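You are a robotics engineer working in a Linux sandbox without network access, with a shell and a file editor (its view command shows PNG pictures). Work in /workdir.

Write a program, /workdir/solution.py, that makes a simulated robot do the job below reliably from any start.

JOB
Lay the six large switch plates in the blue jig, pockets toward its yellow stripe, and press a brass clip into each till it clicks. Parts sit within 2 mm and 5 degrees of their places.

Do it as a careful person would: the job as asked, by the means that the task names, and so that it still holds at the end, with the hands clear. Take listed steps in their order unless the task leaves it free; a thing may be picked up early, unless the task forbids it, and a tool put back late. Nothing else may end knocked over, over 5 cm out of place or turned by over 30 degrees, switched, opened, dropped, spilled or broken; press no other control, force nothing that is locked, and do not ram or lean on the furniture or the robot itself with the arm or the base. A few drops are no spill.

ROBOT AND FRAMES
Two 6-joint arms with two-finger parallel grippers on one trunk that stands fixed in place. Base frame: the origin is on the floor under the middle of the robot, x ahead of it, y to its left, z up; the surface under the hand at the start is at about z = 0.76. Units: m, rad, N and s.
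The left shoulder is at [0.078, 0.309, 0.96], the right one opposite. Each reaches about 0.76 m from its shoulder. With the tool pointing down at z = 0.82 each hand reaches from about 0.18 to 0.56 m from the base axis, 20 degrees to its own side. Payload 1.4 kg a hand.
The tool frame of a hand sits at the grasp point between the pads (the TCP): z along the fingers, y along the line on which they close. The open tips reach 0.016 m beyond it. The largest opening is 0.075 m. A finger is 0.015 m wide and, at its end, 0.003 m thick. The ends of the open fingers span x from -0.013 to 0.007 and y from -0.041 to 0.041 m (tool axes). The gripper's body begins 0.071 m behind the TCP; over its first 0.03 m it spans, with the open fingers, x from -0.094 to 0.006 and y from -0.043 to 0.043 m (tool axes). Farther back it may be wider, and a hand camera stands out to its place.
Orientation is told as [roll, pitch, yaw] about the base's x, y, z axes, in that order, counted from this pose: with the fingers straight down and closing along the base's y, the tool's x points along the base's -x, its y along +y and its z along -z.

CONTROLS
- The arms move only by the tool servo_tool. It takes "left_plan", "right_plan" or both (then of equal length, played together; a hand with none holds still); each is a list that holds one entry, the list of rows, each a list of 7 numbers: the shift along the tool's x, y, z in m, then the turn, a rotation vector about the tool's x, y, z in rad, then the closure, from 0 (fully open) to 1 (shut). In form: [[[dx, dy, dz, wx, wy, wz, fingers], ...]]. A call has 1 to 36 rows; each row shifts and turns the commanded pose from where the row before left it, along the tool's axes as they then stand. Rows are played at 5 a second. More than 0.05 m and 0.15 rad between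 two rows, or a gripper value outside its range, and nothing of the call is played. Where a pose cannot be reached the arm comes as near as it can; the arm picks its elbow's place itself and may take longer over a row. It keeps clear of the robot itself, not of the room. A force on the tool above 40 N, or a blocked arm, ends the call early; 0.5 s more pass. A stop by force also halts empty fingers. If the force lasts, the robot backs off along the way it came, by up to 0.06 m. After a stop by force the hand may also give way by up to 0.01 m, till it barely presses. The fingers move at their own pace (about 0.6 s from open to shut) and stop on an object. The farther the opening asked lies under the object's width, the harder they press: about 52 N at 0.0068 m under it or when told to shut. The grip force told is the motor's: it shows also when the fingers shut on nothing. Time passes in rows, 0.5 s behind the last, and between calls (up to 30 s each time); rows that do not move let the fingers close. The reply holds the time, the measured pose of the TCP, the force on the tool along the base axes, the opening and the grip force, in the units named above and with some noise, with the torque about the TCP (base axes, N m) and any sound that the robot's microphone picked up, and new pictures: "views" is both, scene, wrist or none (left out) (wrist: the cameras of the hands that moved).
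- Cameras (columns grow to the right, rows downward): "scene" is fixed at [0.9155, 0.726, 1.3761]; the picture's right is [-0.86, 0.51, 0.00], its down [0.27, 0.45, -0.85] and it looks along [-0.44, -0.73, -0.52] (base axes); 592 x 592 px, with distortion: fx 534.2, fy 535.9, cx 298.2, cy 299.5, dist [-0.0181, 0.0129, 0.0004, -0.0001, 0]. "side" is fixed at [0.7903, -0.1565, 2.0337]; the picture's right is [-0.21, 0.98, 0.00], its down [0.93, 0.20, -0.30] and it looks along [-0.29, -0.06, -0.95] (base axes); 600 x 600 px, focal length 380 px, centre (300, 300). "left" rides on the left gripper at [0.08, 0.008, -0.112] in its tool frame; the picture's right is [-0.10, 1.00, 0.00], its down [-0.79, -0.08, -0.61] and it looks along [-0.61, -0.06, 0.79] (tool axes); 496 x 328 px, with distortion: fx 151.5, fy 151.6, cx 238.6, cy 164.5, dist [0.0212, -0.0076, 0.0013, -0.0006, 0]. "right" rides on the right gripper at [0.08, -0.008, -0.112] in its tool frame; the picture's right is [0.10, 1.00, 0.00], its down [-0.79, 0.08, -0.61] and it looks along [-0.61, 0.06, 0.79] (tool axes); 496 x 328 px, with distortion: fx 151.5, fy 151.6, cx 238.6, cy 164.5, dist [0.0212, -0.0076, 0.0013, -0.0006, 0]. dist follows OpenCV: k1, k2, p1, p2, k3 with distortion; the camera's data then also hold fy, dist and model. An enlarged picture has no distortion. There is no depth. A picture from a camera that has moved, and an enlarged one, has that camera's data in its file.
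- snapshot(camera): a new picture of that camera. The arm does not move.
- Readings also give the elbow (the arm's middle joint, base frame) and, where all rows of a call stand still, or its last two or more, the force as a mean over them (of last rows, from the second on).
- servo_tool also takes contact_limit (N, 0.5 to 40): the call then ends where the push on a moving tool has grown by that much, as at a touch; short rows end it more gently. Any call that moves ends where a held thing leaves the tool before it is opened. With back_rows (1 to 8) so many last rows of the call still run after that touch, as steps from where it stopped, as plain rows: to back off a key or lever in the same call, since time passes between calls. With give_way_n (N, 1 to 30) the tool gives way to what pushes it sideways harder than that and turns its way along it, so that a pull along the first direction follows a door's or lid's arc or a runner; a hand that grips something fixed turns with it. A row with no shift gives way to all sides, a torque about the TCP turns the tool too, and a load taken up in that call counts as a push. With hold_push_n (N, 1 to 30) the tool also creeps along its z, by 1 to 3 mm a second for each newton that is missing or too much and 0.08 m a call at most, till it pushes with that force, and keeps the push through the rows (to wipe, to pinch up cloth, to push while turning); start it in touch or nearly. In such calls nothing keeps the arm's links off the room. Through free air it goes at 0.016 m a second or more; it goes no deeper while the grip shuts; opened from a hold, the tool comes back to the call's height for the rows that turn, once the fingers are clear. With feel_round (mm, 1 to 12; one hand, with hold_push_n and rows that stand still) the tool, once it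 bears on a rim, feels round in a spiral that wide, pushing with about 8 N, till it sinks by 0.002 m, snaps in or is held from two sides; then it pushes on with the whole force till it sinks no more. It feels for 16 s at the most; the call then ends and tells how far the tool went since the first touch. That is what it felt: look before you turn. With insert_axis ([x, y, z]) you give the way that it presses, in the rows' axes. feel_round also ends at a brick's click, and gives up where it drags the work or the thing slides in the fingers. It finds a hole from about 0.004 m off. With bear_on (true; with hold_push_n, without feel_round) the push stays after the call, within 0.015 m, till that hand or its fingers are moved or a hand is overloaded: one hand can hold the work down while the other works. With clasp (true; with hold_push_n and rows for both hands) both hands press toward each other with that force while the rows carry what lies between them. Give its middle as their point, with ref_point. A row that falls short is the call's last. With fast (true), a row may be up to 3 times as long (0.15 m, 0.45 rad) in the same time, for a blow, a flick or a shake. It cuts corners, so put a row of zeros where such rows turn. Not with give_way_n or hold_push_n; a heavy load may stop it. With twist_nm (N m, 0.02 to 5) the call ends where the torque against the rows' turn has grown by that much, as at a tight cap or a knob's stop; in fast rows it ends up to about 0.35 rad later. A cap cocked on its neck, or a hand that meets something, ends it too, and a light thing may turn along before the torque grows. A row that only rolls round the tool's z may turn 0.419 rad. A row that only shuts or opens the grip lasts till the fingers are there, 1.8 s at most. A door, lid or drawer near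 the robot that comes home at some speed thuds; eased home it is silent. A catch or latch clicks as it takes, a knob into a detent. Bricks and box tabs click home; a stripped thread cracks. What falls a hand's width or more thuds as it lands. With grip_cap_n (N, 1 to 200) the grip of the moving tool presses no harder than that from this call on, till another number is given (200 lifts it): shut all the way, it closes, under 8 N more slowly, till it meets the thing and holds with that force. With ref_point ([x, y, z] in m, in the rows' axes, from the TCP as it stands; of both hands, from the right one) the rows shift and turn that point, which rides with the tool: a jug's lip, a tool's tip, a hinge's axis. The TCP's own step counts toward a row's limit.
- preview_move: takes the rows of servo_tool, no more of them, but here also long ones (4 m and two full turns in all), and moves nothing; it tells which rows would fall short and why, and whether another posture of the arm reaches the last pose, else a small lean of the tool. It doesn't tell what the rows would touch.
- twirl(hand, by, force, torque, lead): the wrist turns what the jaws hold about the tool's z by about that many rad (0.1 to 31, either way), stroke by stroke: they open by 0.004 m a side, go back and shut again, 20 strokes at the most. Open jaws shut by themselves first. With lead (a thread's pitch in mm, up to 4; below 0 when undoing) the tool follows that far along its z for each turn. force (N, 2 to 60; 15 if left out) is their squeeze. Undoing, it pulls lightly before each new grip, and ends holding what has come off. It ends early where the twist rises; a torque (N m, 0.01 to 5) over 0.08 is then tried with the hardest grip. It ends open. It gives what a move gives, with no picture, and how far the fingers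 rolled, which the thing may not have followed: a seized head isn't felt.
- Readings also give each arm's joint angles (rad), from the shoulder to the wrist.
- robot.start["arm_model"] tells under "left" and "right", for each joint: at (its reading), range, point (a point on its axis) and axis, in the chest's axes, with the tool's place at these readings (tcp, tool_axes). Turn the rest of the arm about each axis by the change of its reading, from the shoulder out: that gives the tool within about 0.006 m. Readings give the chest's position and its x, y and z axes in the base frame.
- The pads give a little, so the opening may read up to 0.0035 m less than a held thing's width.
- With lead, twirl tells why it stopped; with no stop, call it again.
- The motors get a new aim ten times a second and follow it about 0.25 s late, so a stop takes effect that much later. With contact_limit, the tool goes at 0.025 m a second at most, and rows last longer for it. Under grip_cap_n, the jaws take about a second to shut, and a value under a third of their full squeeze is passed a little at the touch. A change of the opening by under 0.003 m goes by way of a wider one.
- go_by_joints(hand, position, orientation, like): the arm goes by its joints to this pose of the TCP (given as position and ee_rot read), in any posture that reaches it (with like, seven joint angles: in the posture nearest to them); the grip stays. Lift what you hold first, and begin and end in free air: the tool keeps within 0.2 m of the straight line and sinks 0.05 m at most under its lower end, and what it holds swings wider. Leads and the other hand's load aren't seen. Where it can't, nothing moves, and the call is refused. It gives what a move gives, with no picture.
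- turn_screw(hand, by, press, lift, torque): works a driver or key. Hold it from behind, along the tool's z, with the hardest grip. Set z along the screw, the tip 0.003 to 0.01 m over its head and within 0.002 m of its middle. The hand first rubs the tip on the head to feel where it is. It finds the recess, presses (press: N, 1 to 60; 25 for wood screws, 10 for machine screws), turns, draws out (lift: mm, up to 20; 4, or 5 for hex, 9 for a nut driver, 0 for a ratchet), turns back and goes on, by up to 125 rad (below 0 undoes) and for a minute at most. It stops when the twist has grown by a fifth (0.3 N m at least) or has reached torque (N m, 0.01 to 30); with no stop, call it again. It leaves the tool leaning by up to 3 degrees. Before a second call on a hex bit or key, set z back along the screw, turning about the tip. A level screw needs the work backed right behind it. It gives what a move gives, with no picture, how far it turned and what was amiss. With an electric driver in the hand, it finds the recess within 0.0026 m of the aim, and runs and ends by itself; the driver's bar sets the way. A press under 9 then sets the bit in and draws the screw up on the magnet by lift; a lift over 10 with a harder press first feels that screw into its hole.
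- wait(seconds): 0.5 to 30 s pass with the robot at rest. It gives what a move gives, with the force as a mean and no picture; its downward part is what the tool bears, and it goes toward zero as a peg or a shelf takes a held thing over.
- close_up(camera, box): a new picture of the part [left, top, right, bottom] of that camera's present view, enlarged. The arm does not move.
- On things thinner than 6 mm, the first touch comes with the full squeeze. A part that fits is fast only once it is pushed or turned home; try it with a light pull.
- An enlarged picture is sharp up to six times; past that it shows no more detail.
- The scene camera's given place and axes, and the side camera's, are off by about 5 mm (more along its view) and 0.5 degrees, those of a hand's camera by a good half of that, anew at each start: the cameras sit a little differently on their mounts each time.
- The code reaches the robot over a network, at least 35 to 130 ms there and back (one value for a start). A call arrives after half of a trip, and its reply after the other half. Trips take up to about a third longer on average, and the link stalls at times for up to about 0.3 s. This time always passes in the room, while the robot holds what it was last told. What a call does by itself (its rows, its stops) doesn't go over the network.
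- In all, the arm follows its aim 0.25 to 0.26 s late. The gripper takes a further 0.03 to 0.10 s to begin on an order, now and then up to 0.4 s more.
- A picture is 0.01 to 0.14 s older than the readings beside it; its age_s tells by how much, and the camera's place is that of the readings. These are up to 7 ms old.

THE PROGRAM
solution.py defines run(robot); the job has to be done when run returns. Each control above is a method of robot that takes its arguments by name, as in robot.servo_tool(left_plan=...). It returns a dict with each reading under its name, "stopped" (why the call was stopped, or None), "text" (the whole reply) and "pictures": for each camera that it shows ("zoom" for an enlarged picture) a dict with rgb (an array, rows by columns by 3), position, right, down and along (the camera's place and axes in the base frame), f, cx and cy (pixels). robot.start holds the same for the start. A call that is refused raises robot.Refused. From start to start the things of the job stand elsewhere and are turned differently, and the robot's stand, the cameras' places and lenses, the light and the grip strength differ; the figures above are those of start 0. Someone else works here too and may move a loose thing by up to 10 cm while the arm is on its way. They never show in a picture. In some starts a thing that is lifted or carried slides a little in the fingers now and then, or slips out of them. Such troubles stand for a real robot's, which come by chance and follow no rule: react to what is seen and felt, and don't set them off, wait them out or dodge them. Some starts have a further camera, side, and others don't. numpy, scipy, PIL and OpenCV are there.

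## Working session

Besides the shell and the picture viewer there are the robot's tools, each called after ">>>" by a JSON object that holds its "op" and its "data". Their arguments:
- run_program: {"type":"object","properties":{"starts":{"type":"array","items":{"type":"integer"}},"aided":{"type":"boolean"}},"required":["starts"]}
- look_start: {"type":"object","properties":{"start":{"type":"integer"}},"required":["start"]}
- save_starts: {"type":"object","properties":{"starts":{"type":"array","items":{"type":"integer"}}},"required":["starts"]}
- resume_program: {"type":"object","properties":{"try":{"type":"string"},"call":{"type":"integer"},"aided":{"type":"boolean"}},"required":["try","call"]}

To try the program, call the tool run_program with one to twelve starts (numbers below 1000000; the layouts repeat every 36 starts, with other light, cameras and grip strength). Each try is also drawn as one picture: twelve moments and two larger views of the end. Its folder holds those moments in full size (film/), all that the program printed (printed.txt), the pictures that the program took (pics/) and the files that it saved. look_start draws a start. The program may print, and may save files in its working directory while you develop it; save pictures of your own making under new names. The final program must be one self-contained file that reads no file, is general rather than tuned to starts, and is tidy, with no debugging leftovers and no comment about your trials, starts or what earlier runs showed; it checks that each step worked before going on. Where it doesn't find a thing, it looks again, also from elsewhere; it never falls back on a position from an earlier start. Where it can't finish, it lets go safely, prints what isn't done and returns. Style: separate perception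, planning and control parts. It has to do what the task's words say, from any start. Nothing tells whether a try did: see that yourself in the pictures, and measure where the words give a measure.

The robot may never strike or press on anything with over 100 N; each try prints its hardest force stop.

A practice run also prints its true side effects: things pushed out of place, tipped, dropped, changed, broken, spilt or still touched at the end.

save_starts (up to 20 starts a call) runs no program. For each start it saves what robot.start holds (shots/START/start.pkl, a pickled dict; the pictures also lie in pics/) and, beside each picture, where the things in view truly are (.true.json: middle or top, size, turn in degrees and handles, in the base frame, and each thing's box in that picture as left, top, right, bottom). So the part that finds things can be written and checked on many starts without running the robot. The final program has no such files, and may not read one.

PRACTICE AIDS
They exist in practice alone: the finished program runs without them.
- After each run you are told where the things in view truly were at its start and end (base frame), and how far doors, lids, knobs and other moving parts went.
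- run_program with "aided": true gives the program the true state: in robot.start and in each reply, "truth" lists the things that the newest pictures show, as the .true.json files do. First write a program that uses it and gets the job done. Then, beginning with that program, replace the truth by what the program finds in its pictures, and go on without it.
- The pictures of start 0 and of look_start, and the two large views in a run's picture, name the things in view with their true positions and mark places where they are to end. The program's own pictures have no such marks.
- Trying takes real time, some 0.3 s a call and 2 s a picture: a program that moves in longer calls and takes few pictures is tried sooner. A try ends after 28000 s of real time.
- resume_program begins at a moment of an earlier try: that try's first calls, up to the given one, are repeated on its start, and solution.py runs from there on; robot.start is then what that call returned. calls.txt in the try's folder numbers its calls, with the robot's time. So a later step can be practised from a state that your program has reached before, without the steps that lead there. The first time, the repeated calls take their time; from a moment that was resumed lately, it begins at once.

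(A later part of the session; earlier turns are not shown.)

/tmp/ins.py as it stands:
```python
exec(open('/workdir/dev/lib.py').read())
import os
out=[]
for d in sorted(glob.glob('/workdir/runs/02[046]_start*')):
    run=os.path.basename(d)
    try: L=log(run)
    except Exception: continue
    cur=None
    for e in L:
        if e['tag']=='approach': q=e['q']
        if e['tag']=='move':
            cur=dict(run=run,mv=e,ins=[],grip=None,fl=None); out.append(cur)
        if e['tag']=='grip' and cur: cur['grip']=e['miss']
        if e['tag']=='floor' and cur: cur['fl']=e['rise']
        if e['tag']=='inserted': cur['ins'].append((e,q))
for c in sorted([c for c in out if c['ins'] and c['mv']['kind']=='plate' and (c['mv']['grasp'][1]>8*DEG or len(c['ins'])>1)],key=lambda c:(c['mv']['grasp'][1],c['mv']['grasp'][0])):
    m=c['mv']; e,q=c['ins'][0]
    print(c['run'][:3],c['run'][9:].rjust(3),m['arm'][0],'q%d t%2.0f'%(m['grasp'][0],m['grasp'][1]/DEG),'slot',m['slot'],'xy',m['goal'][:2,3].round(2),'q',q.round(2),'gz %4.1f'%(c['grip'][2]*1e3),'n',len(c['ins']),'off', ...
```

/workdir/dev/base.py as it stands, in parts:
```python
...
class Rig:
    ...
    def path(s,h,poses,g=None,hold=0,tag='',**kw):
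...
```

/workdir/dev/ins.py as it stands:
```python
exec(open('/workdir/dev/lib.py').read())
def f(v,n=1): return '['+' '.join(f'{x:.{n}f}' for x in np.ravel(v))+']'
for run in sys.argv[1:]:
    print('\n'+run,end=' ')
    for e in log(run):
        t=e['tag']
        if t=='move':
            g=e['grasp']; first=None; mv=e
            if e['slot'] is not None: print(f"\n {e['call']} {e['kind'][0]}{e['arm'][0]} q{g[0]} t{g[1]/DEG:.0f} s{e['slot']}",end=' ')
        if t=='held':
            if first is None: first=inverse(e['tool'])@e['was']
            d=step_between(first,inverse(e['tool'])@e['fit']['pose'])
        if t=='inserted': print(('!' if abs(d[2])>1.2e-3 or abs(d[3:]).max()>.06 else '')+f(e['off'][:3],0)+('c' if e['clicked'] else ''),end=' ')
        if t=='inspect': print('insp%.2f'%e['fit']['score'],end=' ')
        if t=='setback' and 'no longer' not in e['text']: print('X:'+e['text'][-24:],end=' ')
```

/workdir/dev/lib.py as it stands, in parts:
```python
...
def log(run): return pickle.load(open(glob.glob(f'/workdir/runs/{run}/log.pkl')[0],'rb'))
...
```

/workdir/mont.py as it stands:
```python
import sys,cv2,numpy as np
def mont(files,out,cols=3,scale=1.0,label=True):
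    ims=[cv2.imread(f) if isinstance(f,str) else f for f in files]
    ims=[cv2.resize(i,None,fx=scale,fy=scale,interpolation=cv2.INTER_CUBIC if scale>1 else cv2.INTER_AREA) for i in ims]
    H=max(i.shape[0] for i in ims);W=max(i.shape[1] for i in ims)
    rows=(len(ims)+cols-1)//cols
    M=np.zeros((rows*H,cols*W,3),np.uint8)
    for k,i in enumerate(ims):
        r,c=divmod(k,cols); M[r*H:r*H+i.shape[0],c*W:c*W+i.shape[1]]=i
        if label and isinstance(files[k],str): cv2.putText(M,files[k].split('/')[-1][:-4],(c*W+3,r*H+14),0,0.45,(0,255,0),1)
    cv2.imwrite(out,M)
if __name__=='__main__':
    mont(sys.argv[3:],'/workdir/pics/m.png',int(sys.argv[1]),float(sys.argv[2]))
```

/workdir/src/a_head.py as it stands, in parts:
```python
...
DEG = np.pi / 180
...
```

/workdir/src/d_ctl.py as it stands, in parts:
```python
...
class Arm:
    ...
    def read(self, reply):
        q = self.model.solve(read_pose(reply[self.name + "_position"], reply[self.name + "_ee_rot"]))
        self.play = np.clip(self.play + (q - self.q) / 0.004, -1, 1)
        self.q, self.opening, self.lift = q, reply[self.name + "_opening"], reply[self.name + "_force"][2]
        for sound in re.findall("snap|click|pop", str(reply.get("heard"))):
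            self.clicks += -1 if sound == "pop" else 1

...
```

>>> {"op": "run_program", "data": {"starts": [98,111,120,95,127,113]}}

```text
start 98: the program ran to its end; ended at 1469 s after 612 calls; force stops 0; side effects: none; picture: runs/028_start98/film.png
truly, at the start (base frame, m): large switch plate middle [0.486, -0.056, 0.765], turned -96.0 degrees; large switch plate middle [0.436, -0.27, 0.765], turned 7.0 degrees; large switch plate middle [0.601, -0.455, 0.765], turned -169.0 degrees; large switch plate middle [0.537, -0.11, 0.765], turned 87.0 degrees; large switch plate middle [0.508, -0.192, 0.765], turned -22.0 degrees; large switch plate middle [0.567, -0.325, 0.765], turned -57.0 degrees; brass contact clip middle [0.467, 0.321, 0.766], turned 173.0 degrees; brass contact clip middle [0.453, 0.193, 0.766], turned -143.0 degrees; brass contact clip middle [0.504, 0.216, 0.766], turned 106.0 degrees; brass contact clip middle [0.45, 0.357, 0.766], turned -9.0 degrees; brass contact clip middle [0.57, 0.263, 0.766], turned -140.0 degrees; brass contact clip middle [0.489, 0.401, 0.766], turned -112.0 degrees; press lever middle [0.566, -0.721, 1.047], turned to -0.0 degrees (shut 0.0, open 95.0); assembled switch plate middle [0.624, -0.258, 0.762], turned 84.0 degrees; microfibre cloth middle [0.308, -0.788, 0.763]
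truly, at the end (base frame, m): large switch plate middle [0.495, -0.032, 0.765], turned -59.0 degrees; large switch plate middle [0.477, -0.236, 0.765], turned 9.0 degrees; large switch plate middle [0.601, -0.455, 0.765], turned -169.0 degrees; large switch plate middle [0.537, -0.11, 0.765], turned 87.0 degrees; large switch plate middle [0.553, -0.194, 0.765], turned 12.0 degrees; large switch plate middle [0.567, -0.325, 0.765], turned -57.0 degrees; brass contact clip middle [0.467, 0.321, 0.766], turned 173.0 degrees; brass contact clip middle [0.453, 0.193, 0.766], turned -143.0 degrees; brass contact clip middle [0.504, 0.216, 0.766], turned 106.0 degrees; brass contact clip middle [0.45, 0.357, 0.766], turned -9.0 degrees; brass contact clip middle [0.57, 0.263, 0.766], turned -140.0 degrees; brass contact clip middle [0.489, 0.401, 0.766], turned -112.0 degrees; press lever middle [0.566, -0.721, 1.047], turned to -0.0 degrees (shut 0.0, open 95.0); microfibre cloth middle [0.308, -0.788, 0.763]
truly, parts that move: press lever turns from 0 (shut) to 95 (open) degrees: -0 at the start, -0 to -0 on the way, -0 at the end; press ram slides from 0 (shut) to 62 (open) mm: -0 at the start, -0 to -0 on the way, -0 at the end; probe arm turns from -48 (shut) to 0 (open) degrees: -48 at the start, -48 to -48 on the way, -48 at the end
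Not done: slot 1 lacks its plate; slot 2 lacks its plate; slot 3 lacks its plate; slot 4 lacks its plate; slot 5 lacks its plate; slot 6 lacks its plate; slot 1 lacks its clip; slot 2 lacks its clip; slot 3 lacks its clip; slot 4 lacks its clip; slot 5 lacks its clip; slot 6 lacks its clip.
t 1469 calls 612 cpu 50

start 111: the program ran to its end; ended at 1149 s after 492 calls; force stops 0; side effects: none; picture: runs/028_start111/film.png
truly, at the start (base frame, m): large switch plate middle [0.501, -0.161, 0.765], turned 43.0 degrees; large switch plate middle [0.431, -0.241, 0.765], turned 17.0 degrees; large switch plate middle [0.688, -0.34, 0.765], turned -51.0 degrees; large switch plate middle [0.542, -0.04, 0.765], turned 62.0 degrees; large switch plate middle [0.519, -0.248, 0.765], turned 27.0 degrees; large switch plate middle [0.599, -0.325, 0.765], turned -170.0 degrees; brass contact clip middle [0.293, 0.181, 0.766], turned 159.0 degrees; brass contact clip middle [0.523, 0.198, 0.766], turned -30.0 degrees; brass contact clip middle [0.596, 0.173, 0.766], turned 43.0 degrees; brass contact clip middle [0.472, -0.093, 0.766], turned 135.0 degrees; brass contact clip middle [0.447, 0.168, 0.766], turned 70.0 degrees; brass contact clip middle [0.518, 0.26, 0.766], turned -3.0 degrees; assembled switch plate middle [0.624, -0.258, 0.762], turned 84.0 degrees; assembled switch plate middle [0.63, -0.22, 0.762], turned 85.0 degrees; assembled switch plate middle [0.639, -0.183, 0.762], turned 85.0 degrees; contact clip middle [0.51, 0.042, 0.765], turned 129.0 degrees
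truly, at the end (base frame, m): large switch plate middle [0.522, -0.115, 0.765], turned 22.0 degrees; large switch plate middle [0.487, -0.276, 0.765], turned 4.0 degrees; large switch plate middle [0.688, -0.34, 0.765], turned -51.0 degrees; large switch plate middle [0.542, -0.04, 0.765], turned 62.0 degrees; large switch plate middle [0.536, -0.162, 0.765], turned 2.0 degrees; large switch plate middle [0.599, -0.325, 0.765], turned -170.0 degrees; brass contact clip middle [0.293, 0.181, 0.766], turned 159.0 degrees; brass contact clip middle [0.523, 0.198, 0.766], turned -30.0 degrees; brass contact clip middle [0.596, 0.173, 0.766], turned 43.0 degrees; brass contact clip middle [0.472, -0.093, 0.766], turned 135.0 degrees; brass contact clip middle [0.447, 0.168, 0.766], turned 70.0 degrees; brass contact clip middle [0.518, 0.26, 0.766], turned -3.0 degrees; press lever middle [0.566, -0.721, 1.047], turned to -0.0 degrees (shut 0.0, open 95.0); microfibre cloth middle [0.307, -0.788, 0.763]
truly, parts that move: press lever turns from 0 (shut) to 95 (open) degrees: -0 at the start, -0 to -0 on the way, -0 at the end; press ram slides from 0 (shut) to 62 (open) mm: -0 at the start, -0 to -0 on the way, -0 at the end; probe arm turns from -48 (shut) to 0 (open) degrees: -48 at the start, -48 to -48 on the way, -48 at the end
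Setback: a plate is no longer where it was.
Not done: slot 1 lacks its plate; slot 2 lacks its plate; slot 3 lacks its plate; slot 4 lacks its plate; slot 5 lacks its plate; slot 6 lacks its plate; slot 1 lacks its clip; slot 2 lacks its clip; slot 3 lacks its clip; slot 4 lacks its clip; slot 5 lacks its clip; slot 6 lacks its clip.
t 1149 calls 492 cpu 48

start 120: the program ran to its end; ended at 1381 s after 592 calls; force stops 0; side effects: none; picture: runs/028_start120/film.png
truly, at the start (base frame, m): large switch plate middle [0.496, -0.047, 0.765], turned 147.0 degrees; large switch plate middle [0.437, -0.261, 0.765], turned -19.0 degrees; large switch plate middle [0.448, -0.119, 0.765], turned 156.0 degrees; large switch plate middle [0.648, -0.288, 0.765], turned 6.0 degrees; large switch plate middle [0.563, -0.134, 0.765], turned 88.0 degrees; large switch plate middle [0.554, -0.306, 0.765], turned 2.0 degrees; brass contact clip middle [0.523, 0.323, 0.766], turned 175.0 degrees; brass contact clip middle [0.411, 0.327, 0.766], turned 115.0 degrees; brass contact clip middle [0.447, 0.442, 0.766], turned 159.0 degrees; brass contact clip middle [0.455, 0.102, 0.766], turned -94.0 degrees; brass contact clip middle [0.678, 0.269, 0.766], turned 5.0 degrees; brass contact clip middle [0.442, 0.21, 0.766], turned -168.0 degrees; contact clip middle [0.513, 0.12, 0.765], turned -134.0 degrees; contact clip middle [0.51, 0.092, 0.765], turned 129.0 degrees; contact clip middle [0.516, 0.104, 0.765], turned 108.0 degrees; contact clip middle [0.522, 0.136, 0.765], turned -161.0 degrees
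truly, at the end (base frame, m): large switch plate middle [0.496, -0.047, 0.765], turned 147.0 degrees; large switch plate middle [0.318, -0.126, 0.765], turned 36.0 degrees; large switch plate middle [0.448, -0.119, 0.765], turned 156.0 degrees; large switch plate middle [0.648, -0.288, 0.765], turned 6.0 degrees; large switch plate middle [0.563, -0.134, 0.765], turned 88.0 degrees; large switch plate middle [0.441, -0.184, 0.765], turned -73.0 degrees; brass contact clip middle [0.523, 0.323, 0.766], turned 175.0 degrees; brass contact clip middle [0.411, 0.327, 0.766], turned 115.0 degrees; brass contact clip middle [0.447, 0.442, 0.766], turned 159.0 degrees; brass contact clip middle [0.455, 0.102, 0.766], turned -94.0 degrees; brass contact clip middle [0.678, 0.269, 0.766], turned 5.0 degrees; brass contact clip middle [0.442, 0.21, 0.766], turned -168.0 degrees; microfibre cloth middle [0.307, -0.738, 0.763]; press lever middle [0.566, -0.671, 1.047], turned to -0.0 degrees (shut 0.0, open 95.0)
truly, parts that move: press lever turns from 0 (shut) to 95 (open) degrees: -0 at the start, -0 to -0 on the way, -0 at the end; press ram slides from 0 (shut) to 62 (open) mm: -0 at the start, -0 to -0 on the way, -0 at the end; probe arm turns from -48 (shut) to 0 (open) degrees: -48 at the start, -48 to -48 on the way, -48 at the end
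Not done: slot 1 lacks its plate; slot 2 lacks its plate; slot 3 lacks its plate; slot 4 lacks its plate; slot 5 lacks its plate; slot 6 lacks its plate; slot 1 lacks its clip; slot 2 lacks its clip; slot 3 lacks its clip; slot 4 lacks its clip; slot 5 lacks its clip; slot 6 lacks its clip.
t 1381 calls 592 cpu 47

start 95: the program ran to its end; ended at 1177 s after 499 calls; force stops 0; side effects: none; picture: runs/028_start95/film.png
truly, at the start (base frame, m): large switch plate middle [0.524, -0.292, 0.765], turned 124.0 degrees; large switch plate middle [0.437, -0.148, 0.765], turned 19.0 degrees; large switch plate middle [0.558, -0.22, 0.765], turned 0.0 degrees; large switch plate middle [0.623, -0.372, 0.765], turned -161.0 degrees; large switch plate middle [0.542, -0.063, 0.765], turned -57.0 degrees; large switch plate middle [0.527, -0.377, 0.765], turned 24.0 degrees; brass contact clip middle [0.637, 0.336, 0.766], turned -169.0 degrees; brass contact clip middle [0.466, 0.401, 0.766], turned 80.0 degrees; brass contact clip middle [0.482, 0.254, 0.766], turned 68.0 degrees; brass contact clip middle [0.504, 0.034, 0.766], turned -142.0 degrees; brass contact clip middle [0.595, -0.006, 0.766], turned 42.0 degrees; brass contact clip middle [0.597, 0.301, 0.766], turned -109.0 degrees; contact clip middle [0.51, 0.092, 0.765], turned 129.0 degrees; contact clip middle [0.513, 0.12, 0.765], turned -134.0 degrees; contact clip middle [0.516, 0.104, 0.765], turned 108.0 degrees; microfibre cloth middle [0.307, -0.738, 0.763]
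truly, at the end (base frame, m): large switch plate middle [0.524, -0.292, 0.765], turned 124.0 degrees; large switch plate middle [0.415, -0.126, 0.765], turned 18.0 degrees; large switch plate middle [0.558, -0.22, 0.765], turned 0.0 degrees; large switch plate middle [0.623, -0.372, 0.765], turned -161.0 degrees; large switch plate middle [0.542, -0.063, 0.765], turned -57.0 degrees; large switch plate middle [0.467, -0.227, 0.765], turned 10.0 degrees; brass contact clip middle [0.637, 0.336, 0.766], turned -169.0 degrees; brass contact clip middle [0.466, 0.401, 0.766], turned 80.0 degrees; brass contact clip middle [0.482, 0.254, 0.766], turned 68.0 degrees; brass contact clip middle [0.504, 0.034, 0.766], turned -142.0 degrees; brass contact clip middle [0.595, -0.006, 0.766], turned 42.0 degrees; brass contact clip middle [0.597, 0.301, 0.766], turned -109.0 degrees; microfibre cloth middle [0.307, -0.738, 0.763]; press lever middle [0.566, -0.671, 1.047], turned to -0.0 degrees (shut 0.0, open 95.0)
truly, parts that move: press lever turns from 0 (shut) to 95 (open) degrees: -0 at the start, -0 to -0 on the way, -0 at the end; press ram slides from 0 (shut) to 62 (open) mm: -0 at the start, -0 to -0 on the way, -0 at the end; probe arm turns from -48 (shut) to 0 (open) degrees: -48 at the start, -48 to -48 on the way, -48 at the end
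Setback: the plate is not under the hand.
Not done: slot 1 lacks its plate; slot 2 lacks its plate; slot 3 lacks its plate; slot 4 lacks its plate; slot 5 lacks its plate; slot 6 lacks its plate; slot 1 lacks its clip; slot 2 lacks its clip; slot 3 lacks its clip; slot 4 lacks its clip; slot 5 lacks its clip; slot 6 lacks its clip.
t 1177 calls 499 cpu 43

start 127: the program ran to its end; ended at 1388 s after 589 calls; force stops 0; side effects: none; picture: runs/028_start127/film.png
truly, at the start (base frame, m): large switch plate middle [0.574, -0.344, 0.765], turned -11.0 degrees; large switch plate middle [0.433, -0.213, 0.765], turned -4.0 degrees; large switch plate middle [0.491, -0.342, 0.765], turned -16.0 degrees; large switch plate middle [0.507, -0.227, 0.765], turned 122.0 degrees; large switch plate middle [0.544, -0.077, 0.765], turned -174.0 degrees; large switch plate middle [0.553, -0.51, 0.765], turned -76.0 degrees; brass contact clip middle [0.455, 0.256, 0.766], turned 52.0 degrees; brass contact clip middle [0.308, 0.25, 0.766], turned -48.0 degrees; brass contact clip middle [0.501, 0.285, 0.766], turned 60.0 degrees; brass contact clip middle [0.615, 0.19, 0.766], turned -175.0 degrees; brass contact clip middle [0.497, 0.211, 0.766], turned 90.0 degrees; brass contact clip middle [0.606, 0.225, 0.766], turned -71.0 degrees; contact clip middle [0.51, 0.042, 0.765], turned 129.0 degrees; contact clip middle [0.527, 0.04, 0.765], turned 106.0 degrees; contact clip middle [0.516, 0.054, 0.765], turned 108.0 degrees; contact clip middle [0.513, 0.07, 0.765], turned -134.0 degrees
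truly, at the end (base frame, m): large switch plate middle [0.574, -0.344, 0.765], turned -11.0 degrees; large switch plate middle [0.435, -0.279, 0.765], turned -87.0 degrees; large switch plate middle [0.394, -0.198, 0.765], turned 18.0 degrees; large switch plate middle [0.513, -0.195, 0.765], turned 13.0 degrees; large switch plate middle [0.544, -0.077, 0.765], turned -174.0 degrees; large switch plate middle [0.553, -0.51, 0.765], turned -76.0 degrees; brass contact clip middle [0.455, 0.256, 0.766], turned 52.0 degrees; brass contact clip middle [0.308, 0.25, 0.766], turned -48.0 degrees; brass contact clip middle [0.501, 0.285, 0.766], turned 60.0 degrees; brass contact clip middle [0.615, 0.19, 0.766], turned -175.0 degrees; brass contact clip middle [0.497, 0.211, 0.766], turned 90.0 degrees; brass contact clip middle [0.606, 0.225, 0.766], turned -71.0 degrees; press lever middle [0.566, -0.721, 1.047], turned to -0.0 degrees (shut 0.0, open 95.0); microfibre cloth middle [0.307, -0.788, 0.763]
truly, parts that move: press lever turns from 0 (shut) to 95 (open) degrees: -0 at the start, -0 to -0 on the way, -0 at the end; press ram slides from 0 (shut) to 62 (open) mm: -0 at the start, -0 to -0 on the way, -0 at the end; probe arm turns from -48 (shut) to 0 (open) degrees: -48 at the start, -48 to -48 on the way, -48 at the end
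Not done: slot 1 lacks its plate; slot 2 lacks its plate; slot 3 lacks its plate; slot 4 lacks its plate; slot 5 lacks its plate; slot 6 lacks its plate; slot 1 lacks its clip; slot 2 lacks its clip; slot 3 lacks its clip; slot 4 lacks its clip; slot 5 lacks its clip; slot 6 lacks its clip.
t 1388 calls 589 cpu 49

start 113: the program ran to its end; ended at 1489 s after 610 calls; force stops 0; side effects: none; picture: runs/028_start113/film.png
truly, at the start (base frame, m): large switch plate middle [0.514, -0.088, 0.765], turned -110.0 degrees; large switch plate middle [0.433, -0.256, 0.765], turned -8.0 degrees; large switch plate middle [0.539, 0.013, 0.765], turned -155.0 degrees; large switch plate middle [0.5, -0.438, 0.765], turned 154.0 degrees; large switch plate middle [0.478, -0.338, 0.765], turned 83.0 degrees; large switch plate middle [0.557, -0.337, 0.765], turned -163.0 degrees; brass contact clip middle [0.418, 0.297, 0.766], turned -71.0 degrees; brass contact clip middle [0.465, 0.341, 0.766], turned 74.0 degrees; brass contact clip middle [0.529, 0.277, 0.766], turned -95.0 degrees; brass contact clip middle [0.454, 0.172, 0.766], turned 92.0 degrees; brass contact clip middle [0.616, 0.144, 0.766], turned -159.0 degrees; brass contact clip middle [0.489, 0.239, 0.766], turned -88.0 degrees; contact clip middle [0.51, 0.092, 0.765], turned 129.0 degrees; contact clip middle [0.527, 0.09, 0.765], turned 106.0 degrees; contact clip middle [0.515, 0.104, 0.765], turned 108.0 degrees; fitted contact clip middle [0.625, -0.202, 0.763], turned 84.0 degrees
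truly, at the end (base frame, m): large switch plate middle [0.504, -0.066, 0.765], turned -61.0 degrees; large switch plate middle [0.46, -0.226, 0.765], turned 11.0 degrees; large switch plate middle [0.539, 0.013, 0.765], turned -155.0 degrees; large switch plate middle [0.533, -0.227, 0.765], turned -23.0 degrees; large switch plate middle [0.5, -0.148, 0.765], turned 19.0 degrees; large switch plate middle [0.557, -0.337, 0.765], turned -163.0 degrees; brass contact clip middle [0.418, 0.297, 0.766], turned -71.0 degrees; brass contact clip middle [0.465, 0.341, 0.766], turned 74.0 degrees; brass contact clip middle [0.529, 0.277, 0.766], turned -95.0 degrees; brass contact clip middle [0.454, 0.172, 0.766], turned 92.0 degrees; brass contact clip middle [0.616, 0.144, 0.766], turned -159.0 degrees; brass contact clip middle [0.489, 0.239, 0.766], turned -88.0 degrees; microfibre cloth middle [0.308, -0.738, 0.763]; press lever middle [0.566, -0.671, 1.047], turned to -0.0 degrees (shut 0.0, open 95.0)
truly, parts that move: press lever turns from 0 (shut) to 95 (open) degrees: -0 at the start, -0 to -0 on the way, -0 at the end; press ram slides from 0 (shut) to 62 (open) mm: -0 at the start, -0 to -0 on the way, -0 at the end; probe arm turns from -48 (shut) to 0 (open) degrees: -48 at the start, -48 to -48 on the way, -48 at the end
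Not done: slot 1 lacks its plate; slot 2 lacks its plate; slot 3 lacks its plate; slot 4 lacks its plate; slot 5 lacks its plate; slot 6 lacks its plate; slot 1 lacks its clip; slot 2 lacks its clip; slot 3 lacks its clip; slot 4 lacks its clip; slot 5 lacks its clip; slot 6 lacks its clip.
t 1489 calls 610 cpu 49
```

```bash
cd /workdir && cat > /tmp/tr.py <<'E'
exec(open('/workdir/dev/lib.py').read())
import os,collections
T=collections.defaultdict(lambda: collections.defaultdict(list)); split=[]
for d in sorted(glob.glob(f'/workdir/runs/{sys.argv[1]}_start*')):
    run=os.path.basename(d); L=log(run); prev=None
    for e in L:
        if e['tag']=='held': prev=e
        if e['tag']!='trial': continue
        g='q%dt%d'%(e['grasp'][0],round(e['grasp'][1]/DEG)); o=e['off']
        ok=(abs(o[1])<1.7 and o[2]<2.3 and abs(o[0])<2.1) or (e['grasp'][0]==1 and abs(o[0])<1.2 and 0<o[1]<3.5 and o[2]<0.8)
        if e['stage']==9: T[e['name']][g].append((ok,e['fits'],*o,e['lift']))
        else: split.append((run,g,e))
for n in sorted(T):
    print(n.ljust(13),end=' ')
    for g in sorted(T[n]):
        a=np.array(T[n][g],float); print(g,'%2d/%2d(%2d)'%(a[:,0].sum(),len(a),a[:,1].sum()),'F%.1f'%a[:,8].mean(),end=' | ')
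    print()
if len(sys.argv)>2:
  for run,g,e in split:
    if e['stage']==0: print('\n',run[9:],g,end=' ')
    print('[%s r%s F%.0f]'%(' '.join('%.1f'%x for x in e['off'][:3]),' '.join('%.0f'%x for x in e['off'][3:5]),e['lift']),end=' ')
E
OMP_NUM_THREADS=1 python3 /tmp/tr.py 028 v; echo; OMP_NUM_THREADS=1 python3 dev/trace.py 028_start111 | grep -A1 SETBACK | cut -c1-200
```

```text
base          q0t0 12/12(12) F3.7 | q0t12  9/10( 9) F2.7 | q0t21  5/12( 2) F3.2 | q1t0 10/10(10) F3.1 | q1t21  1/12( 1) F3.2 | 
lean          q0t0 12/12(12) F3.2 | q0t12 10/10(10) F2.7 | q0t21 11/12( 3) F2.5 | q1t0 10/10(10) F2.9 | q1t21 12/12( 9) F1.8 | 
lean11p11     q0t0  8/12( 8) F4.7 | q0t12  3/10( 3) F4.1 | q0t21  9/12( 3) F3.6 | q1t0  8/10( 8) F3.8 | q1t21 10/12( 9) F2.3 | 
lean12        q0t0  8/12( 8) F4.8 | q0t12  7/10( 6) F4.0 | q0t21 11/12( 5) F3.7 | q1t0  7/10( 7) F4.8 | q1t21  9/12( 7) F3.1 | 
lean12_nolag  q0t0  3/12( 3) F6.9 | q0t12  0/10( 0) F4.5 | q0t21  3/12( 4) F5.1 | q1t0  0/10( 0) F7.0 | q1t21  3/12( 2) F4.2 | 
lean_nolag    q0t0  7/12( 7) F4.8 | q0t12  1/10( 1) F4.3 | q0t21  8/12( 6) F4.1 | q1t0  6/10( 6) F5.3 | q1t21  8/12( 5) F3.2 | 
nolag12       q0t0  3/12( 3) F6.9 | q0t12  4/10( 4) F5.0 | q0t21 12/12( 7) F4.2 | q1t0  4/10( 4) F6.7 | q1t21  8/12( 8) F3.9 | 

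 111 q0t21 [7.2 4.0 13.6 r132 -65 F-1] [4.7 1.2 3.3 r127 -60 F5] [1.0 -0.4 4.3 r197 -112 F0] [0.5 -0.9 4.9 r101 -69 F3] [0.6 -0.4 0.6 r-31 10 F3] 
 111 q1t21 [5.3 2.1 11.3 r135 -57 F0] [5.3 2.6 2.7 r139 -60 F4] [2.7 2.4 4.5 r205 -117 F-1] [-2.1 0.2 5.5 r103 -60 F3] [-2.6 -0.4 2.4 r-34 27 F2] 
 113 q0t21 [4.9 4.4 10.5 r131 -68 F1] [3.9 3.1 3.9 r128 -68 F6] [0.4 -0.4 5.4 r195 -117 F2] [-0.5 -0.5 4.2 r102 -74 F1] [-0.2 -0.2 0.9 r-37 7 F3] 
 113 q1t21 [5.3 4.1 11.5 r137 -66 F1] [6.0 5.1 4.5 r146 -77 F5] [2.1 1.2 5.3 r205 -131 F1] [-0.3 1.5 2.6 r110 -77 F2] [-0.6 1.4 -0.3 r-17 4 F2] 
 120 q0t21 [7.0 5.1 12.8 r127 -55 F-0] [6.8 6.2 3.8 r126 -57 F3] [1.8 -0.2 4.4 r183 -105 F0] [-0.0 -0.6 4.5 r91 -53 F1] [0.6 0.1 0.6 r-38 18 F1] 
 120 q1t21 [5.6 2.7 10.9 r119 -52 F0] [5.9 4.8 3.4 r134 -55 F4] [2.7 2.0 4.3 r196 -110 F1] [0.1 1.6 3.9 r100 -56 F0] [0.4 1.6 0.2 r-28 26 F2] 
 127 q0t21 [5.3 3.0 10.4 r122 -53 F1] [5.4 3.9 3.0 r131 -56 F4] [0.9 -0.4 3.9 r191 -103 F-0] [0.8 -0.6 3.3 r92 -61 F0] [1.3 -0.2 0.1 r-37 15 F2] 
 127 q1t21 [5.3 3.7 11.8 r131 -52 F-0] [4.8 4.1 2.2 r132 -51 F4] [2.7 3.3 3.5 r196 -109 F0] [0.0 2.9 2.5 r101 -52 F1] [0.0 2.5 -0.7 r-33 27 F2] 
 95 q0t21 [5.4 3.2 11.3 r125 -56 F-0] [3.3 1.9 3.9 r126 -53 F3] [-0.6 -0.8 5.1 r187 -103 F1] [-0.4 -0.7 4.3 r96 -65 F1] [-0.0 -0.1 0.8 r-31 20 F2] 
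 95 q1t21 [6.2 3.0 10.7 r128 -58 F-1] [7.3 5.2 4.2 r138 -64 F5] [1.7 0.7 5.1 r192 -116 F0] [-0.1 0.4 3.4 r94 -69 F1] [-0.1 1.3 -0.3 r-25 14 F2] 
 98 q0t21 [4.5 2.1 11.8 r120 -55 F1] [5.5 3.8 3.3 r128 -58 F5] [1.4 -0.6 4.1 r186 -100 F0] [1.1 -1.0 3.7 r84 -57 F1] [1.6 -0.5 -0.5 r-44 20 F1] 
 98 q1t21 [5.2 2.6 11.3 r142 -60 F0] [5.7 3.0 2.1 r147 -66 F3] [0.5 2.0 4.9 r215 -123 F-0] [-0.5 0.8 5.9 r117 -66 F2] [0.3 2.1 -0.9 r-3 9 F1] 
  491 SETBACK a plate is no longer where it was 
```

```bash
cd /workdir && sed -e "s/=='plate' and (c\['mv'\]\['grasp'\]\[1\]>8\*DEG or len(c\['ins'\])>1)/=='clip' and (c['mv']['grasp'][1]>19*DEG or len(c['ins'])>1)/" -e "s/02\[046\]/02[0456]/" /tmp/ins.py > /tmp/ins2.py && OMP_NUM_THREADS=1 python3 /tmp/ins2.py
```

```text
026 120 l q3 t 0 slot 2 xy [0.4  0.03] q [-0.72  0.67  0.05 -0.98 -0.04 -0.9 ] gz  0.5 n 2 off [1.4 0.3 4. ] [-5. -8. -4.] F 2.1
026  97 r q2 t12 slot 1 xy [ 0.4  -0.11] q [ 0.41  0.44  0.47 -1.34  0.08 -0.42] gz  0.1 n 2 off [-1.6  1.5  6. ] [-10.   3.   7.] F 5.3
020  15 l q2 t15 slot 1 xy [ 0.46 -0.01] q [-0.61  0.75 -0.04 -1.17  0.01  0.67] gz  0.6 n 2 off [-1.1 -4.7  3.5] [-5. -0.  2.] F 2.2
024  34 l q0 t18 slot 1 xy [ 0.45 -0.01] q [-0.64  0.72  0.03 -1.26  0.1   0.71] gz -0.4 n 2 off [0.  3.8 4.8] [-9. -6. -1.] F 3.3
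020  15 r q0 t21 slot 0 xy [ 0.46 -0.05] q [ 0.51  0.57  0.32 -1.44 -0.01 -0.55] gz  0.4 n 1 off [ 0.7 -0.2  0.3] [ 16. -15.  -1.] F 0.7
020  19 l q0 t21 slot 1 xy [ 0.4  -0.06] q [-0.82  0.68  0.11 -1.32  0.21  0.85] gz  0.8 n 1 off [0.3 0.4 1. ] [-10.  -4.   0.] F 1.2
024  58 l q0 t21 slot 3 xy [ 0.41 -0.08] q [-0.82  0.73  0.01 -1.23  0.21  0.88] gz -1.1 n 1 off [0.8 0.5 0.3] [  1. -11.   7.] F 0.7
024  66 l q0 t21 slot 2 xy [ 0.4  -0.07] q [-0.84  0.67  0.12 -1.37  0.19  0.84] gz  0.7 n 1 off [-1.1  0.6  1.7] [-12.  -3.   1.] F 1.4
025  23 l q0 t21 slot 1 xy [ 0.39 -0.01] q [-0.77  0.53  0.37 -1.51  0.19  0.76] gz  1.1 n 1 off [-0.8  0.2  1.6] [-9.  2. -0.] F 2.9
026 127 l q0 t21 slot 1 xy [ 0.4  -0.06] q [-0.81  0.68  0.1  -1.29  0.19  0.84] gz -0.2 n 1 off [0.7 0.3 0.2] [-14.  -5.  -2.] F 0.5
026  95 l q0 t21 slot 1 xy [ 0.39 -0.01] q [-0.77  0.53  0.38 -1.55  0.2   0.75] gz  1.9 n 1 off [1.2 0.2 0.4] [-4. -1. -1.] F 2.1
020  16 l q2 t21 slot 1 xy [ 0.4  -0.06] q [-0.82  0.64  0.18 -1.4   0.17  0.84] gz  0.4 n 1 off [-2.6 -0.1 -1.4] [ 9. 17.  6.] F 1.5
020  21 l q2 t21 slot 1 xy [ 0.41 -0.06] q [-0.81  0.7   0.07 -1.28  0.2   0.81] gz  0.8 n 4 off [-1.6 -0.4 -0.4] [5. 4. 2.] F 1.5
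020   6 l q2 t21 slot 1 xy [ 0.4  -0.07] q [-0.82  0.68  0.11 -1.32  0.22  0.86] gz -0.8 n 1 off [-1.1 -1.  -0.2] [17. 10.  4.] F 1.4
024  34 l q2 t21 slot 0 xy [ 0.45 -0.05] q [-0.74  0.76 -0.05 -1.26  0.18  0.78] gz -0.7 n 2 off [-1.1 -2.   1.9] [ 7. 18.  3.] F 2.1
024  61 r q2 t21 slot 0 xy [ 0.4  -0.16] q [ 0.32  0.33  0.69 -1.57  0.07 -0.36] gz  0.1 n 1 off [0.1 0.4 0.4] [-14.  -3.  -6.] F 1.7
025  34 l q2 t21 slot 1 xy [ 0.45 -0.01] q [-0.66  0.69  0.1  -1.36  0.14  0.72] gz  0.0 n 1 off [-1.4 -0.1  0.1] [ 8. 16.  1.] F 2.0
025  38 l q2 t21 slot 3 xy [ 0.44 -0.08] q [-0.78  0.79 -0.11 -1.3   0.19  0.79] gz -0.8 n 1 off [-2.3  0.3 -0.2] [17. 12.  5.] F 0.2
026 102 l q2 t21 slot 2 xy [ 0.4  -0.07] q [-0.83  0.68  0.11 -1.37  0.19  0.84] gz  0.2 n 1 off [ 0.7 -0.2  1.9] [11.  7. -2.] F 2.8
026  74 l q2 t21 slot 3 xy [ 0.44 -0.08] q [-0.78  0.79 -0.11 -1.29  0.19  0.79] gz -0.8 n 2 off [-2.  -4.1  3.5] [-7. 10. -7.] F 1.6
026  88 l q2 t21 slot 1 xy [ 0.4  -0.06] q [-0.81  0.64  0.17 -1.38  0.16  0.83] gz -0.5 n 1 off [-1.1 -0.5  0.1] [18.  7.  1.] F 0.8
026  97 r q2 t21 slot 0 xy [ 0.4  -0.16] q [ 0.32  0.31  0.72 -1.58  0.07 -0.35] gz -0.1 n 1 off [-1.3  0.5 -0.1] [-13.  11.   5.] F 1.6
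020  10 l q3 t21 slot 3 xy [ 0.41 -0.08] q [-0.81  0.67  0.12 -1.41 -0.29 -0.7 ] gz -0.3 n 1 off [ 0.2 -1.3 -0.3] [-15.  -7.  -6.] F 1.7
020  10 l q3 t21 slot 2 xy [ 0.41 -0.12] q [-0.86  0.75 -0.02 -1.4  -0.28 -0.64] gz  0.1 n 1 off [-0.  -0.8 -0.4] [-5.  0. -1.] F 0.1
020  14 l q3 t21 slot 2 xy [ 0.39 -0.13] q [-0.86  0.79 -0.1  -1.3  -0.28 -0.68] gz -0.3 n 1 off [ 0.2 -0.7 -0.2] [-12.  -2.  -5.] F 0.2
020  18 r q3 t21 slot 0 xy [ 0.41 -0.2 ] q [ 0.23  0.43  0.46 -0.96 -0.15 -1.78] gz -0.2 n 1 off [ 0.  -2.2 -2. ] [ 3.  3. -3.] F 3.0
020  19 l q3 t21 slot 0 xy [ 0.4 -0.1] q [-0.81  0.78 -0.06 -1.27 -0.3  -0.66] gz  0.7 n 1 off [ 0.1 -0.9 -0.3] [-9.  0. -3.] F 1.1
024  32 l q3 t21 slot 2 xy [0.4  0.08] q [-0.47  0.41  0.55 -1.45 -0.47 -1.02] gz -0.7 n 1 off [ 0.  -0.5  0.2] [-13.  -2. -11.] F 1.5
024  33 l q3 t21 slot 0 xy [ 0.4 -0.1] q [-0.81  0.77 -0.04 -1.3  -0.32 -0.66] gz  0.4 n 1 off [-0.3 -1.  -0.5] [-2. -3.  0.] F 0.6
024  53 l q3 t21 slot 1 xy [ 0.41 -0.01] q [-0.64  0.59  0.28 -1.38 -0.42 -0.81] gz  0.2 n 1 off [-0.3 -1.4 -0.4] [-12.   3.  -0.] F 0.5
024  58 l q3 t21 slot 2 xy [ 0.41 -0.12] q [-0.82  0.84 -0.16 -1.2  -0.29 -0.62] gz  0.1 n 1 off [-0.2  0.1  0.7] [-12. -11.   4.] F 1.0
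024  71 l q3 t21 slot 2 xy [ 0.4  -0.07] q [-0.73  0.71  0.06 -1.26 -0.4  -0.73] gz -1.6 n 1 off [-0.2 -0.4  0. ] [-15.   3.  -7.] F 0.8
024  75 l q3 t21 slot 1 xy [ 0.4  -0.06] q [-0.75  0.68  0.1  -1.31 -0.33 -0.75] gz -0.5 n 1 off [-0.3 -1.5 -0.3] [-26.   5.  -8.] F 0.8
026 107 l q3 t21 slot 2 xy [ 0.4  -0.07] q [-0.73  0.71  0.06 -1.27 -0.38 -0.73] gz -0.3 n 1 off [ 0.8 -1.3 -0.9] [ 0.  8. -3.] F 1.3
026 111 l q3 t21 slot 1 xy [ 0.4  -0.06] q [-0.74  0.67  0.15 -1.39 -0.35 -0.74] gz  0.3 n 1 off [0.4 0.1 0.2] [ 2. -9. -4.] F 2.0
026 127 l q3 t21 slot 0 xy [ 0.4 -0.1] q [-0.81  0.77 -0.05 -1.27 -0.31 -0.66] gz -1.0 n 1 off [-0.2 -1.4 -0.6] [-13.   9.  -4.] F 1.1
026  98 l q3 t21 slot 0 xy [ 0.4  -0.11] q [-0.8   0.78 -0.06 -1.26 -0.34 -0.71] gz  0.0 n 1 off [ 0.2 -1.  -0.7] [-9. -5. -3.] F 0.3
```

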